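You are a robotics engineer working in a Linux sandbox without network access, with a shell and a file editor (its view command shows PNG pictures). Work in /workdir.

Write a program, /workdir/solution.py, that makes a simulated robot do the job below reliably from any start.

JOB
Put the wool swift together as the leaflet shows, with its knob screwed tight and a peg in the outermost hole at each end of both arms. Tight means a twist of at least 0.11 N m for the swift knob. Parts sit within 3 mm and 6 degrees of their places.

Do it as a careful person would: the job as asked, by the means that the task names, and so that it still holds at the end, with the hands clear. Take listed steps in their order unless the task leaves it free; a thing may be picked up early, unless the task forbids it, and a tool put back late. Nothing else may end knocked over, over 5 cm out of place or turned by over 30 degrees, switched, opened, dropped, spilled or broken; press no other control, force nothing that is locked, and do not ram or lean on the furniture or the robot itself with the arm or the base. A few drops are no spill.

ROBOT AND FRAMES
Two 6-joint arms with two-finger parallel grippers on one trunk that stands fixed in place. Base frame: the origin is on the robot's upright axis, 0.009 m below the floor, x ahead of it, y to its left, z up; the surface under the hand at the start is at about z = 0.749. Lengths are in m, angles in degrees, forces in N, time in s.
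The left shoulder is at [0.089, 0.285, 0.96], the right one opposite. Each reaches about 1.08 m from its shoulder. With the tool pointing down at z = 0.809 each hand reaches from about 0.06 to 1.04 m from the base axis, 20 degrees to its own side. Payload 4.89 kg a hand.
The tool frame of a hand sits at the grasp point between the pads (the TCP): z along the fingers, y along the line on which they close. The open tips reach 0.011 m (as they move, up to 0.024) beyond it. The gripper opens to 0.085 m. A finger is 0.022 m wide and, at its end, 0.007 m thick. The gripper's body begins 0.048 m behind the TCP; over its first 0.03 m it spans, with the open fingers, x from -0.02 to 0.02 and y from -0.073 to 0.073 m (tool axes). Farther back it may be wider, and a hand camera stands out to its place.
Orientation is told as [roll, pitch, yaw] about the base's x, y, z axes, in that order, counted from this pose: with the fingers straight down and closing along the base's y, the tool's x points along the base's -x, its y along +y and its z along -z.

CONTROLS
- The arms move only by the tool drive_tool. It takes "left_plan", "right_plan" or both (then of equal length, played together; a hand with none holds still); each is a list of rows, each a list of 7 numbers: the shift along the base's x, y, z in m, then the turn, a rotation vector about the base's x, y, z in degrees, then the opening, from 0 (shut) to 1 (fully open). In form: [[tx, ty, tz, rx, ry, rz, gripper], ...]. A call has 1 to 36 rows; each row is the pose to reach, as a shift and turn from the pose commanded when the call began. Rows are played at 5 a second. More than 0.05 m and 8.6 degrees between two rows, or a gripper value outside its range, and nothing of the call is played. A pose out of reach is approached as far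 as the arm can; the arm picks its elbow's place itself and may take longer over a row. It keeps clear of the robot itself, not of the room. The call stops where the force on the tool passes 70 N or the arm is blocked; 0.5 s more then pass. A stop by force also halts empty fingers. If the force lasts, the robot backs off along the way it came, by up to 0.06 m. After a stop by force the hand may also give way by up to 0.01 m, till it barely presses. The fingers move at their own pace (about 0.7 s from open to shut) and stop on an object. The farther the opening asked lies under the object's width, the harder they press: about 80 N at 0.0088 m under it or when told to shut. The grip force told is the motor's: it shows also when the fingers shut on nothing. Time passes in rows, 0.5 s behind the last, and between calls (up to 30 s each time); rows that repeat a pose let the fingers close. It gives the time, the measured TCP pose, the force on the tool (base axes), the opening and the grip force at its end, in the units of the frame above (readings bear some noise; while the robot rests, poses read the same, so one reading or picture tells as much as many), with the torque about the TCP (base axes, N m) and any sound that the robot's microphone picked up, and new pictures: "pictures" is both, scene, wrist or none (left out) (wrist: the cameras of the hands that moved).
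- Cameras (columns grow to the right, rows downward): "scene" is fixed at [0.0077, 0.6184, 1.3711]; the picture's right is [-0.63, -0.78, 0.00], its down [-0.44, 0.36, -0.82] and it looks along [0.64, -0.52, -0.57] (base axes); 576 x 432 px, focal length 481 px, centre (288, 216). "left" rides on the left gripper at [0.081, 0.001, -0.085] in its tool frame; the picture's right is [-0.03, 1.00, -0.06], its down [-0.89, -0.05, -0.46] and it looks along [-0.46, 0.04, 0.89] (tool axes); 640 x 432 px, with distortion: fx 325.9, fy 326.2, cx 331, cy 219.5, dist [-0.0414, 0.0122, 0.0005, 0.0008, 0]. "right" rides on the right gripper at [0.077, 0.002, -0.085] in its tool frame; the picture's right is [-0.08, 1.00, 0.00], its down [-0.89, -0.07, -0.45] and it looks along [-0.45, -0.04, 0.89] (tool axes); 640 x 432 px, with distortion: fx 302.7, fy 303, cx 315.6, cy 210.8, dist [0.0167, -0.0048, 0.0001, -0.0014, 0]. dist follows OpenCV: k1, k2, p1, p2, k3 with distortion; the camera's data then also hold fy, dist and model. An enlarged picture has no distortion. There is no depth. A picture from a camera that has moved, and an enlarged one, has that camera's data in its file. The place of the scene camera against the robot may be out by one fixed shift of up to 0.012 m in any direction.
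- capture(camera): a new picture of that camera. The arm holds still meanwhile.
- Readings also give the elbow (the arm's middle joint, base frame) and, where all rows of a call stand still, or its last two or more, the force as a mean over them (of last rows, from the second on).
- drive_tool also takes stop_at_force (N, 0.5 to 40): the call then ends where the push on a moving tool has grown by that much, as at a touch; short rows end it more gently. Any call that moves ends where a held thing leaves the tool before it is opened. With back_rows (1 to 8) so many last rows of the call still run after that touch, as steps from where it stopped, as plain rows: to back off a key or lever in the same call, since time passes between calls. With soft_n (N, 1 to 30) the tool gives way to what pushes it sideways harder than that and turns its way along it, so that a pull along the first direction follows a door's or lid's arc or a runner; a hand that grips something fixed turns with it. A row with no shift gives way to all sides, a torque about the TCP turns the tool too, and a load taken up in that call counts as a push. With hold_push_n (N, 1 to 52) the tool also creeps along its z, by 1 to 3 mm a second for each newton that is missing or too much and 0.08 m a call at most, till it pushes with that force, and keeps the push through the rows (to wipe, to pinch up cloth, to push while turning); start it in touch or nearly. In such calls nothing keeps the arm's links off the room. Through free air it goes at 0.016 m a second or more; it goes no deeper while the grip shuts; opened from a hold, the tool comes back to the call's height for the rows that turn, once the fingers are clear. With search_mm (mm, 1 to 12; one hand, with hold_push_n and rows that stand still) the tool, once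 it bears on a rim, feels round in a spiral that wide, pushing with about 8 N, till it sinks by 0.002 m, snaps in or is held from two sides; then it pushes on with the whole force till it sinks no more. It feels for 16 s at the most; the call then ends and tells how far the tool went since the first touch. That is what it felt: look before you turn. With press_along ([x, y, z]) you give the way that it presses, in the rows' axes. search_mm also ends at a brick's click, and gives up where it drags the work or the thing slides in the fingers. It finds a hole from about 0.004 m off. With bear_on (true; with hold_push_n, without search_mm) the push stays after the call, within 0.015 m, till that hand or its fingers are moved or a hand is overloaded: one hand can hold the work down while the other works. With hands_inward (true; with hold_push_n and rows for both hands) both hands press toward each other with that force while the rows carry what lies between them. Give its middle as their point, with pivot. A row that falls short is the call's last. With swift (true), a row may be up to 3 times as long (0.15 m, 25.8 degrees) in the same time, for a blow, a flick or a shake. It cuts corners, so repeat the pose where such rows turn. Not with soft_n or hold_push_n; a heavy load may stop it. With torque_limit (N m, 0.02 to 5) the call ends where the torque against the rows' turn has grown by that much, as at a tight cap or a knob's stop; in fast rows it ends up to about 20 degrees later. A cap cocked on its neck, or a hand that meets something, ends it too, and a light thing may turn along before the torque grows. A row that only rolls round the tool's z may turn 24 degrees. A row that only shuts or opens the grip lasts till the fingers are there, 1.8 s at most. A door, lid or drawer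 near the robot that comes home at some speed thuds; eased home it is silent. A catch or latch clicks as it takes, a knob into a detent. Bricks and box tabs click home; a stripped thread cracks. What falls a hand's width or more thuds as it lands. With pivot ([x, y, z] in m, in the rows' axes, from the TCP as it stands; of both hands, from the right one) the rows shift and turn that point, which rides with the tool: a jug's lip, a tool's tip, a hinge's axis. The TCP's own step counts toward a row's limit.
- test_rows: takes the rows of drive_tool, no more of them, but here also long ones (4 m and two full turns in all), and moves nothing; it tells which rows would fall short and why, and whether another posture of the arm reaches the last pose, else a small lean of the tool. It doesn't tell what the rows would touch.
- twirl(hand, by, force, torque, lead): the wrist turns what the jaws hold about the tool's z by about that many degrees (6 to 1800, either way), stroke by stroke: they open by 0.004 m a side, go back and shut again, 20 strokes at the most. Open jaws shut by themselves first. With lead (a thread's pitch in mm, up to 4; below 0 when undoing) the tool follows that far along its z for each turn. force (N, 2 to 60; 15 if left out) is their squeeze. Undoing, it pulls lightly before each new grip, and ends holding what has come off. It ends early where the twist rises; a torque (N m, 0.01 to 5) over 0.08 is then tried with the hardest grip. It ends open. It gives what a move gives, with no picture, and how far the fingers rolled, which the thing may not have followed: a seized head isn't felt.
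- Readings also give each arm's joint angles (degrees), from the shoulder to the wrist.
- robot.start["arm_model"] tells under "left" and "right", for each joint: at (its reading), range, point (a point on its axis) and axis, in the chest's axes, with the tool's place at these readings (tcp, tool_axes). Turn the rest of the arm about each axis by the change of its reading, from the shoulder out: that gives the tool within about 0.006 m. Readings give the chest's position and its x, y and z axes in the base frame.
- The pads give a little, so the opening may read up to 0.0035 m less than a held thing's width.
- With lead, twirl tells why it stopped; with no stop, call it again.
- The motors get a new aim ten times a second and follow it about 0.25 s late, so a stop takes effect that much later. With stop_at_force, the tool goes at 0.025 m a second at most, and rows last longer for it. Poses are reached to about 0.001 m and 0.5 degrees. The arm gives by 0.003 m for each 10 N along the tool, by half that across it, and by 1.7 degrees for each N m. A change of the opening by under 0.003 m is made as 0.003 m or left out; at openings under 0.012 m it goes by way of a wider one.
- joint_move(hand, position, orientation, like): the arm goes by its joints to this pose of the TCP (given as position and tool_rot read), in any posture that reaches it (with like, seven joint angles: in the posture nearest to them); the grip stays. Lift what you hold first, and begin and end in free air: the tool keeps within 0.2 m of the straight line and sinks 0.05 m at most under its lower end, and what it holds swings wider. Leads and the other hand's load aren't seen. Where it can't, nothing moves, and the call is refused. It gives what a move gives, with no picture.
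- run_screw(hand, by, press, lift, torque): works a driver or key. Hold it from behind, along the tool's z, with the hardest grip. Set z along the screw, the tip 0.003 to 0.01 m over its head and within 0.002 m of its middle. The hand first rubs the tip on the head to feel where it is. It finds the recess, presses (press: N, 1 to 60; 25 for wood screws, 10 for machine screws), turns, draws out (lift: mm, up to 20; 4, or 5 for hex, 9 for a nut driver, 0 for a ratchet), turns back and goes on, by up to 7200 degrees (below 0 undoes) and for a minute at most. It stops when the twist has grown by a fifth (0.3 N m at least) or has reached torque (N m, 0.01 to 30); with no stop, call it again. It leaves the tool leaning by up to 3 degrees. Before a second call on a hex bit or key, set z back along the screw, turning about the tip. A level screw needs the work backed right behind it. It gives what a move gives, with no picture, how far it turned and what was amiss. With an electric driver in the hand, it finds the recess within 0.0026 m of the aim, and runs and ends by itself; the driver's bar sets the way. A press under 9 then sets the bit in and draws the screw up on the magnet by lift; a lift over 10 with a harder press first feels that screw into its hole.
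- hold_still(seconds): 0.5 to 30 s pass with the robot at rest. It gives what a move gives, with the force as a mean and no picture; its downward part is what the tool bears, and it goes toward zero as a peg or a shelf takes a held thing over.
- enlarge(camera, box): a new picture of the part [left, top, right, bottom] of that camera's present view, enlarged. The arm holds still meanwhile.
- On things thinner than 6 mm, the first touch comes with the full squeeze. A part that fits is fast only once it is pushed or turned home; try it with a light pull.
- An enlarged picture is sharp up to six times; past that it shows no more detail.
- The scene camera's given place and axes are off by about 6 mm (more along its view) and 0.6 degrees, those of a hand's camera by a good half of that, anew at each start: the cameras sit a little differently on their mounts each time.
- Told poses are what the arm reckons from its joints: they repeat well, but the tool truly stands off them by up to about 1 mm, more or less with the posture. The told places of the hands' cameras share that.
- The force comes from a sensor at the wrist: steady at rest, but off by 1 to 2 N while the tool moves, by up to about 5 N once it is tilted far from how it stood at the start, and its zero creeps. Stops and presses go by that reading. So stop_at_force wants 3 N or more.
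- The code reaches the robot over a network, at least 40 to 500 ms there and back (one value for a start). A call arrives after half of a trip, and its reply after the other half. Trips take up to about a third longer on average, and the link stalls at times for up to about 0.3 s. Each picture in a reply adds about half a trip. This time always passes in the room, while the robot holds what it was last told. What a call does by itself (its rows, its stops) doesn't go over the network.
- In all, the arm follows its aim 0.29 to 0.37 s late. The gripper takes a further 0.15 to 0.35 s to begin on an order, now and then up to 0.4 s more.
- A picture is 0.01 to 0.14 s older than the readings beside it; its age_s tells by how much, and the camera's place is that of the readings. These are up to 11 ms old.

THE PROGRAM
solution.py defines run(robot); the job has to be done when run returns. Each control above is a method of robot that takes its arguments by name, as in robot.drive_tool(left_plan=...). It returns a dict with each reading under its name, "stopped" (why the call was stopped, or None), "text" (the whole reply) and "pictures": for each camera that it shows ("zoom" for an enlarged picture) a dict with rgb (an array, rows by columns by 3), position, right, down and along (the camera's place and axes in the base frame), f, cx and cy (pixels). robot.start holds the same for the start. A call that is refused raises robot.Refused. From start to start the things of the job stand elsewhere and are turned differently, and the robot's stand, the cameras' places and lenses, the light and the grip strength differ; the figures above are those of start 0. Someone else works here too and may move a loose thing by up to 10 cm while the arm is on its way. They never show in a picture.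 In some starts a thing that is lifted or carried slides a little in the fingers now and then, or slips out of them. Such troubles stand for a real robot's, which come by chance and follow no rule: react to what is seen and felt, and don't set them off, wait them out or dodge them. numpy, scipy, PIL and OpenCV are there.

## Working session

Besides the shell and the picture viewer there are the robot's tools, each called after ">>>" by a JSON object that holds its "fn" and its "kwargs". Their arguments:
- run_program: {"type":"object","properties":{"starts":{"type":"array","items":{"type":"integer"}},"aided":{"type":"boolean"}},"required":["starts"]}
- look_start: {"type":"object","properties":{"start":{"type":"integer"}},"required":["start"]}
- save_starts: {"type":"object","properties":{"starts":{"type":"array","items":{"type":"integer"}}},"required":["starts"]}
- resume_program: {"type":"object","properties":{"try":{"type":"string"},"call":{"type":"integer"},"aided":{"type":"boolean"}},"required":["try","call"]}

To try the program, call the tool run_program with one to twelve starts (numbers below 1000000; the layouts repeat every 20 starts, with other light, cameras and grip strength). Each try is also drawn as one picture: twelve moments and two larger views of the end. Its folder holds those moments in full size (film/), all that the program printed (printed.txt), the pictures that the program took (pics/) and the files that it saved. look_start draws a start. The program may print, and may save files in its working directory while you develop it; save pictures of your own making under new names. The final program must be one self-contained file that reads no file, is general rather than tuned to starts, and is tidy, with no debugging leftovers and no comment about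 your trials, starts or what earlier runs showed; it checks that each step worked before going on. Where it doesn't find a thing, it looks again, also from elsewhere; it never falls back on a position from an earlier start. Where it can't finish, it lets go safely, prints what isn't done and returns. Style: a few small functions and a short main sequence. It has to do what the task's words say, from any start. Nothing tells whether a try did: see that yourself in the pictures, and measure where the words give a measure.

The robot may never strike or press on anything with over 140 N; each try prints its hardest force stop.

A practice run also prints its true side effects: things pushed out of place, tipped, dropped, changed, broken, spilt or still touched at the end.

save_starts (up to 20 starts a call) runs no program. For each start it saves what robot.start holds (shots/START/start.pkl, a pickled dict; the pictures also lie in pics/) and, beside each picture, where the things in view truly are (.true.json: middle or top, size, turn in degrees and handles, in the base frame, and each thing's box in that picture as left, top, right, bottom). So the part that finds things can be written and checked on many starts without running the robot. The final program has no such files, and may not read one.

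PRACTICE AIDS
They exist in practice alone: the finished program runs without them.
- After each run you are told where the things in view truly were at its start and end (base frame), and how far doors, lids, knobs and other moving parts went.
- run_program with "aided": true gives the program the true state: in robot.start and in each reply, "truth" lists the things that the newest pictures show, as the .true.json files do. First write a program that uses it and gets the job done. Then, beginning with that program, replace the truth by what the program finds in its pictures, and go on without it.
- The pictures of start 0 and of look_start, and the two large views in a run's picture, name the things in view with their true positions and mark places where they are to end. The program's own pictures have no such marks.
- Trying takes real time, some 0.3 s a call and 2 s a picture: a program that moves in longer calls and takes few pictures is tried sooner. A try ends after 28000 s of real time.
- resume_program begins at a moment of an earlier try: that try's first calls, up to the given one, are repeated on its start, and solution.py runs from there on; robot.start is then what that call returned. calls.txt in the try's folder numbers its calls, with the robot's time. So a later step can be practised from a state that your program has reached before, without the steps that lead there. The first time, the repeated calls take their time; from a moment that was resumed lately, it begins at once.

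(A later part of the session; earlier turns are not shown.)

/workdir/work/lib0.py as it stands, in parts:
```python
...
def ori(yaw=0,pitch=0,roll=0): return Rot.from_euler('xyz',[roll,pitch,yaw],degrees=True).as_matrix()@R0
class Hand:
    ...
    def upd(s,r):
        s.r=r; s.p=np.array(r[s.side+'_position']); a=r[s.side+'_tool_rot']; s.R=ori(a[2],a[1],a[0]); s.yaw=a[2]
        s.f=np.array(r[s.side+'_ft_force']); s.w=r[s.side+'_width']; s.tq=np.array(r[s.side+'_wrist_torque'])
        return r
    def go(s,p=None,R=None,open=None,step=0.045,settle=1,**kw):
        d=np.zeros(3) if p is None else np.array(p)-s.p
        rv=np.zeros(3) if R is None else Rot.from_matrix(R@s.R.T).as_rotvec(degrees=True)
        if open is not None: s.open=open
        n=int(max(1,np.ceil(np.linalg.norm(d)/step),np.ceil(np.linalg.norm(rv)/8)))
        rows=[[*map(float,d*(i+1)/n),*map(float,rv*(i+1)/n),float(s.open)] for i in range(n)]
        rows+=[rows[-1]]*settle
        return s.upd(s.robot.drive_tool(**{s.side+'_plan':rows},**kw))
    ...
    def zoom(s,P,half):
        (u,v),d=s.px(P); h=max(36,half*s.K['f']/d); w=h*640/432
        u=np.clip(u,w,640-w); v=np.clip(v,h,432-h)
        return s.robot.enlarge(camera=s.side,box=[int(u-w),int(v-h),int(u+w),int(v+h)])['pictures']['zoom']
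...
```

View /workdir/runs/010_start0/z.png

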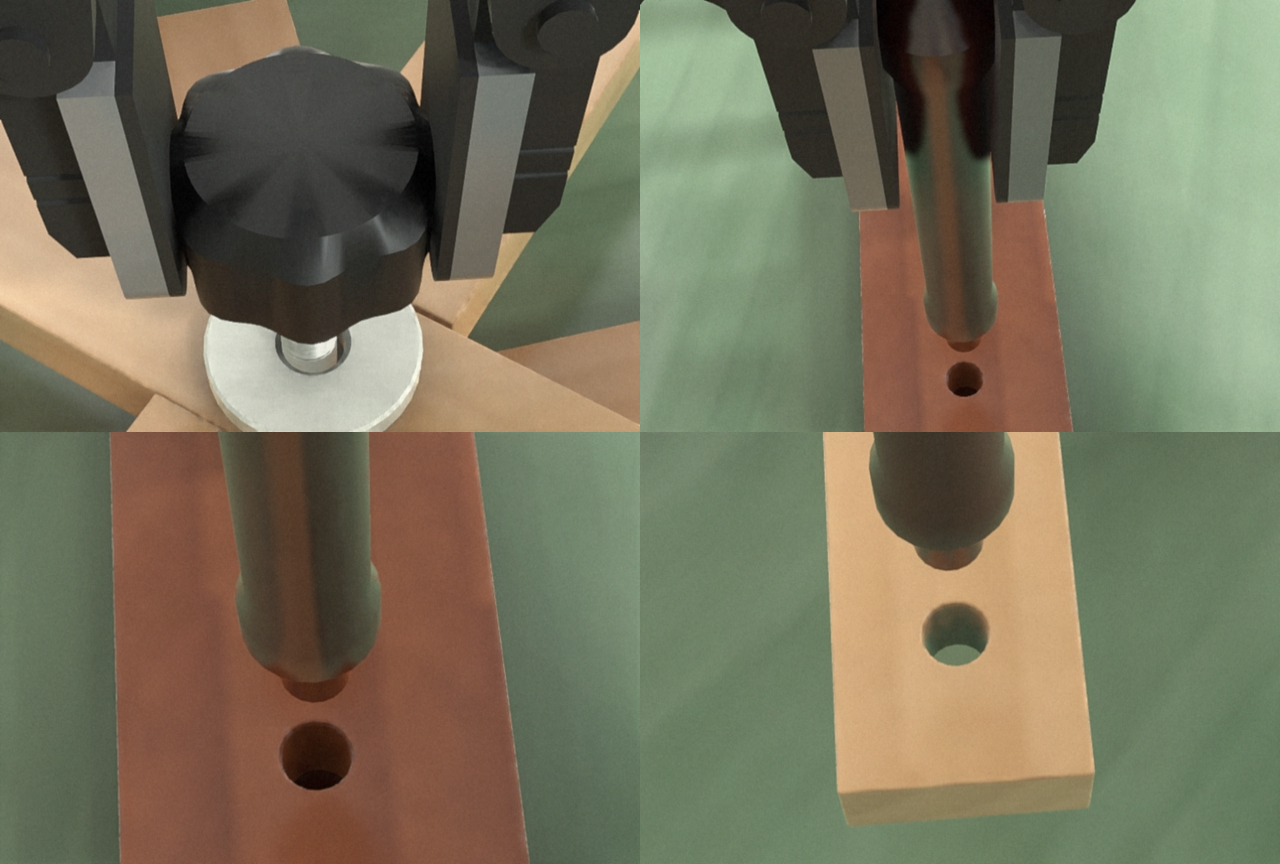

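```bash
cd /workdir && cp work/lib0.py solution.py; cat >> solution.py <<'E'
def both(robot,L,R,pl,pr,**kw):
    n=int(np.ceil(max(np.linalg.norm(pl-L.p),np.linalg.norm(pr-R.p))/0.048))
    plan={}
    for H,p in ((L,pl),(R,pr)):
        rows=[[*map(float,(p-H.p)*(i+1)/n),0,0,0,1] for i in range(n)]
        plan[H.side+'_plan']=rows+rows[-1:]*2
    r=robot.drive_tool(**plan,**kw); L.upd(r); R.upd(r); return r
def run(robot):
    L=Hand(robot,'left'); R=Hand(robot,'right'); D={'survey':[],'cal':[],'close':[]}
    tr={}
    def note(r):
        for t in r['truth']:
            if t not in tr.setdefault(t['name'],[]): tr[t['name']].append(t)
    note(robot.start)
    for x,y in ((0.46,0.15),(0.46,-0.15),(0.70,-0.15),(0.70,0.15)):
        r=both(robot,L,R,np.array([x,y+0.3,1.12]),np.array([x,y-0.3,1.12]),pictures='wrist'); note(r)
        for s in ('left','right'): D['survey'].append((s,r['pictures'][s]))
    D['truth']=tr
    top=lambda t: np.array([*t['centre'][:2],t['foot_top_z'][1]])
    if 'wool swift leaflet' in tr:
        c=np.array(tr['wool swift leaflet'][0]['centre'])
        both(robot,L,R,np.array([0.55,max(c[1],-0.1),1.15]),np.array([0.5,-0.6,1.1]))
        L.go(R=ori(0,-35)); D['leaflet']=L.zoom(c,0.15); L.go(R=ori())
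    for H,O,name in ((L,R,'swift arm'),(R,L,'swift cross foot')):
        O.go([0.45,0.65 if O is L else -0.65,1.1],ori(),settle=0)
        P=top([t for t in tr[name] if t['tilt']>90][-1])
        for (roll,pitch,yaw),(au,av,d) in [((0,0,0),(0,-10,0.45)),((0,0,0),(35,-10,0.30)),((0,0,0),(-35,-10,0.30)),((0,0,0),(0,-25,0.22)),((0,0,90),(0,-15,0.23)),((0,0,-90),(0,-15,0.23)),((25,0,0),(0,-20,0.26)),((-25,0,0),(0,-20,0.26))]:
            Rt=ori(yaw,pitch,roll); a=np.array([np.tan(np.radians(au)),np.tan(np.radians(av)),1]); a*=d/np.linalg.norm(a)
            H.go(P-Rt@(H.cam_t+H.cam_R@a),Rt)
            D['cal'].append((H.side,P,H.zoom(P,0.025)))
        S=top(tr['swift spindle foot'][-1])
        for y in (-0.045,0.045):
            H.go(S+[0.045,y,0.06],ori()); D['close'].append((H.side,'tip',S,H.zoom(S,0.012)))
        names=['swift washer','swift spacer'] if H is L else ['swift knob','swift peg']
        for n in names:
            P=top(tr[n][-1])
            if H is L and P[1]<-0.25: continue
            H.go([P[0]+0.03,P[1],max(S[2]+0.06,P[2]+0.05)],ori()); D['close'].append((H.side,n,P,H.zoom(P,0.035)))
    note(robot.capture(camera='scene'))
    z=robot.enlarge(camera='left',box=[100,100,172,172]); D['sq']=z['pictures']['zoom']['rgb'].shape
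    pickle.dump(D,open('data.pkl','wb'))
E
```

```text
(no output)
```

>>> {"fn": "run_program", "kwargs": {"starts": [0,1,2,3,4,5], "aided": true}}

```text
start 0: the program crashed; ended at 81 s after 58 calls; force stops 0; side effects: none; picture: runs/011_start0/film.png
truly, at the start (base frame, m): swift spindle foot middle [0.688, 0.1, 0.794], turned -26.0 degrees; swift cross foot middle [0.519, -0.234, 0.759], turned -66.0 degrees; swift spacer middle [0.565, 0.293, 0.765], turned -63.0 degrees; swift arm middle [0.518, 0.228, 0.757], turned -87.0 degrees; swift arm middle [0.431, 0.226, 0.757], turned -77.0 degrees; swift washer middle [0.67, 0.458, 0.767], turned 47.0 degrees; swift washer middle [0.713, 0.418, 0.767], turned -151.0 degrees; swift peg middle [0.72, -0.071, 0.81], turned 72.0 degrees; swift peg middle [0.742, -0.115, 0.81], turned 171.0 degrees; swift peg middle [0.764, -0.159, 0.81], turned 30.0 degrees; swift peg middle [0.785, -0.202, 0.81], turned -33.0 degrees; swift knob middle [0.448, -0.024, 0.76], turned -113.0 degrees; swift peg block middle [0.753, -0.137, 0.76], turned -64.0 degrees; washer rest middle [0.691, 0.438, 0.759], turned -43.0 degrees
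truly, at the end (base frame, m): swift spindle foot middle [0.688, 0.1, 0.794], turned -26.0 degrees; swift cross foot middle [0.519, -0.234, 0.759], turned -66.0 degrees; swift spacer middle [0.565, 0.293, 0.765], turned -63.0 degrees; swift arm middle [0.518, 0.228, 0.757], turned -87.0 degrees; swift arm middle [0.431, 0.226, 0.757], turned -77.0 degrees; swift washer middle [0.67, 0.458, 0.767], turned 47.0 degrees; swift washer middle [0.713, 0.418, 0.767], turned -151.0 degrees; swift peg middle [0.72, -0.071, 0.81], turned 72.0 degrees; swift peg middle [0.742, -0.115, 0.81], turned 171.0 degrees; swift peg middle [0.764, -0.159, 0.81], turned 30.0 degrees; swift peg middle [0.785, -0.202, 0.81], turned -33.0 degrees; swift knob middle [0.448, -0.024, 0.76], turned -113.0 degrees; swift peg block middle [0.753, -0.137, 0.76], turned -64.0 degrees
Traceback (most recent call last):
  File "solution.py", line 104, in run
    H.go([P[0]+0.03,P[1],max(S[2]+0.06,P[2]+0.05)],ori()); D['close'].append((H.side,n,P,H.zoom(P,0.035)))
                                                                                         ~~~~~~^^^^^^^^^
  File "solution.py", line 31, in zoom
    return s.robot.enlarge(camera=s.side,box=[int(u-w),int(v-h),int(u+w),int(v+h)])['pictures']['zoom']
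           ~~~~~~~~~~~~~~~^^^^^^^^^^^^^^^^^^^^^^^^^^^^^^^^^^^^^^^^^^^^^^^^^^^^^^^^^
Refused: -279 is not a number from 0 to 640

start 1: the program crashed; ended at 13 s after 5 calls; force stops 0; side effects: none; picture: runs/011_start1/film.png
truly, at the start (base frame, m): 
truly, at the end (base frame, m): 
Traceback (most recent call last):
  File "solution.py", line 92, in run
    P=top([t for t in tr[name] if t['tilt']>90][-1])
                      ~~^^^^^^
KeyError: 'swift arm'

start 2: the program crashed; ended at 14 s after 5 calls; force stops 0; side effects: none; picture: runs/011_start2/film.png
truly, at the start (base frame, m): 
truly, at the end (base frame, m): 
Traceback (most recent call last):
  File "solution.py", line 92, in run
    P=top([t for t in tr[name] if t['tilt']>90][-1])
                      ~~^^^^^^
KeyError: 'swift arm'

start 3: the program crashed; ended at 14 s after 5 calls; force stops 0; side effects: none; picture: runs/011_start3/film.png
truly, at the start (base frame, m): 
truly, at the end (base frame, m): 
Traceback (most recent call last):
  File "solution.py", line 92, in run
    P=top([t for t in tr[name] if t['tilt']>90][-1])
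                      ~~^^^^^^
KeyError: 'swift arm'

start 4: the program crashed; ended at 14 s after 5 calls; force stops 0; side effects: none; picture: runs/011_start4/film.png
truly, at the start (base frame, m): 
truly, at the end (base frame, m): 
Traceback (most recent call last):
  File "solution.py", line 92, in run
    P=top([t for t in tr[name] if t['tilt']>90][-1])
                      ~~^^^^^^
KeyError: 'swift arm'

start 5: the program crashed; ended at 13 s after 5 calls; force stops 0; side effects: none; picture: runs/011_start5/film.png
truly, at the start (base frame, m): 
truly, at the end (base frame, m): 
Traceback (most recent call last):
  File "solution.py", line 92, in run
    P=top([t for t in tr[name] if t['tilt']>90][-1])
                      ~~^^^^^^
KeyError: 'swift arm'
```

```bash
cd /workdir && cp work/lib0.py solution.py; cat >> solution.py <<'E'
def both(robot,L,R,pl,pr,**kw):
    n=int(np.ceil(max(np.linalg.norm(pl-L.p),np.linalg.norm(pr-R.p))/0.048))
    plan={}
    for H,p in ((L,pl),(R,pr)):
        rows=[[*map(float,(p-H.p)*(i+1)/n),0,0,0,1] for i in range(n)]
        plan[H.side+'_plan']=rows+rows[-1:]*2
    r=robot.drive_tool(**plan,**kw); L.upd(r); R.upd(r); return r
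def run(robot):
    L=Hand(robot,'left'); R=Hand(robot,'right'); D={'survey':[]}
    for x,y in ((0.46,0.15),(0.46,-0.15),(0.70,-0.15),(0.70,0.15)):
        r=both(robot,L,R,np.array([x,y+0.3,1.12]),np.array([x,y-0.3,1.12]),pictures='wrist')
        for s in ('left','right'): D['survey'].append((s,r['pictures'][s]))
    y=(robot.start['left_position'][1]+robot.start['right_position'][1])/2
    both(robot,L,R,np.array([0.55,y+0.02,1.15]),np.array([0.5,-0.6,1.1]))
    L.go(R=ori(0,-38)); D['leaflet']=robot.enlarge(camera='left',box=[140,40,500,270])['pictures']['zoom']
    z=robot.enlarge(camera='left',box=[100,100,172,172]); print(z['pictures']['zoom']['rgb'].shape,z['text'])
    pickle.dump(D,open('data.pkl','wb'))
E
```

```text
(no output)
```

>>> {"fn": "run_program", "kwargs": {"starts": [0,1,2,3,4,5,6,7,8,9], "aided": true}}

```text
start 0: the program ran to its end; ended at 16 s after 8 calls; force stops 0; side effects: none; picture: runs/012_start0/film.png
truly, at the start (base frame, m): swift spindle foot middle [0.688, 0.1, 0.794], turned -26.0 degrees; swift cross foot middle [0.519, -0.234, 0.759], turned -66.0 degrees; swift spacer middle [0.565, 0.293, 0.765], turned -63.0 degrees; swift arm middle [0.518, 0.228, 0.757], turned -87.0 degrees; swift arm middle [0.431, 0.226, 0.757], turned -77.0 degrees; swift washer middle [0.67, 0.458, 0.767], turned 47.0 degrees; swift washer middle [0.713, 0.418, 0.767], turned -151.0 degrees; swift peg middle [0.72, -0.071, 0.81], turned 72.0 degrees; swift peg middle [0.742, -0.115, 0.81], turned 171.0 degrees; swift peg middle [0.764, -0.159, 0.81], turned 30.0 degrees; swift peg middle [0.785, -0.202, 0.81], turned -33.0 degrees; swift knob middle [0.448, -0.024, 0.76], turned -113.0 degrees; swift peg block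 middle [0.753, -0.137, 0.76], turned -64.0 degrees; washer rest middle [0.691, 0.438, 0.759], turned -43.0 degrees
truly, at the end (base frame, m): swift spindle foot middle [0.688, 0.1, 0.794], turned -26.0 degrees; swift cross foot middle [0.519, -0.234, 0.759], turned -66.0 degrees; swift spacer middle [0.565, 0.293, 0.765], turned -63.0 degrees; swift arm middle [0.518, 0.228, 0.757], turned -87.0 degrees; swift arm middle [0.431, 0.226, 0.757], turned -77.0 degrees; swift washer middle [0.67, 0.458, 0.767], turned 47.0 degrees; swift washer middle [0.713, 0.418, 0.767], turned -151.0 degrees; swift peg middle [0.72, -0.071, 0.81], turned 72.0 degrees; swift peg middle [0.742, -0.115, 0.81], turned 171.0 degrees; swift peg middle [0.764, -0.159, 0.81], turned 30.0 degrees; swift peg middle [0.785, -0.202, 0.81], turned -33.0 degrees; swift knob middle [0.448, -0.024, 0.76], turned -113.0 degrees
(435, 640, 3) 5.85 times; it has an f, cx and cy of its own

start 1: the program ran to its end; ended at 15 s after 8 calls; force stops 0; side effects: none; picture: runs/012_start1/film.png
truly, at the start (base frame, m): 
truly, at the end (base frame, m): 
(435, 640, 3) 5.95 times; it has an f, cx and cy of its own

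start 2: the program ran to its end; ended at 17 s after 8 calls; force stops 0; side effects: none; picture: runs/012_start2/film.png
truly, at the start (base frame, m): 
truly, at the end (base frame, m): 
(435, 640, 3) 5.72 times; it has an f, cx and cy of its own

start 3: the program ran to its end; ended at 17 s after 8 calls; force stops 0; side effects: none; picture: runs/012_start3/film.png
truly, at the start (base frame, m): 
truly, at the end (base frame, m): 
(435, 640, 3) 5.95 times; it has an f, cx and cy of its own

start 4: the program ran to its end; ended at 17 s after 8 calls; force stops 0; side effects: none; picture: runs/012_start4/film.png
truly, at the start (base frame, m): 
truly, at the end (base frame, m): 
(435, 640, 3) 5.98 times; it has an f, cx and cy of its own

start 5: the program ran to its end; ended at 16 s after 8 calls; force stops 0; side effects: none; picture: runs/012_start5/film.png
truly, at the start (base frame, m): 
truly, at the end (base frame, m): 
(435, 640, 3) 5.89 times; it has an f, cx and cy of its own

start 6: the program ran to its end; ended at 17 s after 8 calls; force stops 0; side effects: none; picture: runs/012_start6/film.png
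truly, at the start (base frame, m): 
truly, at the end (base frame, m): 
(435, 640, 3) 6.08 times; it has an f, cx and cy of its own

start 7: the program ran to its end; ended at 18 s after 8 calls; force stops 0; side effects: none; picture: runs/012_start7/film.png
truly, at the start (base frame, m): 
truly, at the end (base frame, m): 
(435, 640, 3) 5.71 times; it has an f, cx and cy of its own

start 8: the program ran to its end; ended at 16 s after 8 calls; force stops 0; side effects: none; picture: runs/012_start8/film.png
truly, at the start (base frame, m): 
truly, at the end (base frame, m): 
(435, 640, 3) 5.76 times; it has an f, cx and cy of its own

start 9: the program ran to its end; ended at 16 s after 8 calls; force stops 0; side effects: none; picture: runs/012_start9/film.png
truly, at the start (base frame, m): 
truly, at the end (base frame, m): 
(435, 640, 3) 5.92 times; it has an f, cx and cy of its own
```

>>> {"fn": "run_program", "kwargs": {"starts": [10,11,12,13,14,15,16,17,18,19], "aided": true}}

```text
start 10: the program ran to its end; ended at 17 s after 8 calls; force stops 0; side effects: none; picture: runs/013_start10/film.png
truly, at the start (base frame, m): 
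truly, at the end (base frame, m): 
(435, 640, 3) 5.79 times; it has an f, cx and cy of its own

start 11: the program ran to its end; ended at 16 s after 8 calls; force stops 0; side effects: none; picture: runs/013_start11/film.png
truly, at the start (base frame, m): 
truly, at the end (base frame, m): 
(435, 640, 3) 5.80 times; it has an f, cx and cy of its own

start 12: the program ran to its end; ended at 16 s after 8 calls; force stops 0; side effects: none; picture: runs/013_start12/film.png
truly, at the start (base frame, m): 
truly, at the end (base frame, m): 
(435, 640, 3) 5.80 times; it has an f, cx and cy of its own

start 13: the program ran to its end; ended at 21 s after 8 calls; force stops 0; side effects: none; picture: runs/013_start13/film.png
truly, at the start (base frame, m): 
truly, at the end (base frame, m): 
(435, 640, 3) 6.05 times; it has an f, cx and cy of its own

start 14: the program ran to its end; ended at 17 s after 8 calls; force stops 0; side effects: none; picture: runs/013_start14/film.png
truly, at the start (base frame, m): 
truly, at the end (base frame, m): 
(435, 640, 3) 5.74 times; it has an f, cx and cy of its own

start 15: the program ran to its end; ended at 19 s after 8 calls; force stops 0; side effects: none; picture: runs/013_start15/film.png
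truly, at the start (base frame, m): 
truly, at the end (base frame, m): 
(435, 640, 3) 5.95 times; it has an f, cx and cy of its own

start 16: the program ran to its end; ended at 17 s after 8 calls; force stops 0; side effects: none; picture: runs/013_start16/film.png
truly, at the start (base frame, m): 
truly, at the end (base frame, m): 
(435, 640, 3) 5.95 times; it has an f, cx and cy of its own

start 17: the program ran to its end; ended at 17 s after 8 calls; force stops 0; side effects: none; picture: runs/013_start17/film.png
truly, at the start (base frame, m): 
truly, at the end (base frame, m): 
(435, 640, 3) 6.01 times; it has an f, cx and cy of its own

start 18: the program ran to its end; ended at 16 s after 8 calls; force stops 0; side effects: none; picture: runs/013_start18/film.png
truly, at the start (base frame, m): 
truly, at the end (base frame, m): 
(435, 640, 3) 6.06 times; it has an f, cx and cy of its own

start 19: the program ran to its end; ended at 20 s after 8 calls; force stops 0; side effects: none; picture: runs/013_start19/film.png
truly, at the start (base frame, m): 
truly, at the end (base frame, m): 
(435, 640, 3) 6.05 times; it has an f, cx and cy of its own
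```

```bash
cd /workdir; mkdir -p data; for s in $(seq 0 19); do cp runs/01[23]_start$s/data.pkl data/s$s.pkl; done; cat > work/mos.py <<'E'
import pickle,numpy as np,cv2
from PIL import Image
ims=[];lf=[]
for s in range(20):
    D=pickle.load(open(f'data/s{s}.pkl','rb'))
    xs=np.arange(1.05,0.28,-0.003); ys=np.arange(0.8,-0.7,-0.003)
    X,Y=np.meshgrid(xs,ys,indexing='ij'); P=np.stack([X,Y,X*0+0.76],-1)
    st=[]
    for side,p in D['survey']:
        K=np.array([[p['f'],0,p['cx']],[0,p['fy'],p['cy']],[0,0,1]])
        im=cv2.undistort(p['rgb'],K,np.array(p['dist'])).astype(np.float32)
        q=(P-p['position'])@np.array([p['right'],p['down'],p['along']]).T
        u=(p['cx']+p['f']*q[...,0]/q[...,2]).astype(np.float32); v=(p['cy']+p['fy']*q[...,1]/q[...,2]).astype(np.float32)
        o=cv2.remap(im,u,v,cv2.INTER_LINEAR); o[(u<5)|(u>634)|(v<5)|(v>235)|(q[...,2]<0)]=np.nan; st.append(o)
    m=np.nan_to_num(np.nanmedian(st,0)).astype(np.uint8)
    cv2.putText(m,str(s),(5,20),0,0.7,(255,255,0),2); ims.append(m)
    lf.append(cv2.resize(D['leaflet']['rgb'][::-1,::-1],(400,272),interpolation=cv2.INTER_AREA))
Image.fromarray(np.vstack([np.hstack(ims[i:i+4]) for i in range(0,20,4)])).save('work/mos.png')
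Image.fromarray(np.vstack([np.hstack(lf[i:i+5]) for i in range(0,20,5)])).save('work/lf.png')
E
python3 -W ignore work/mos.py
```

```text
(no output)
```

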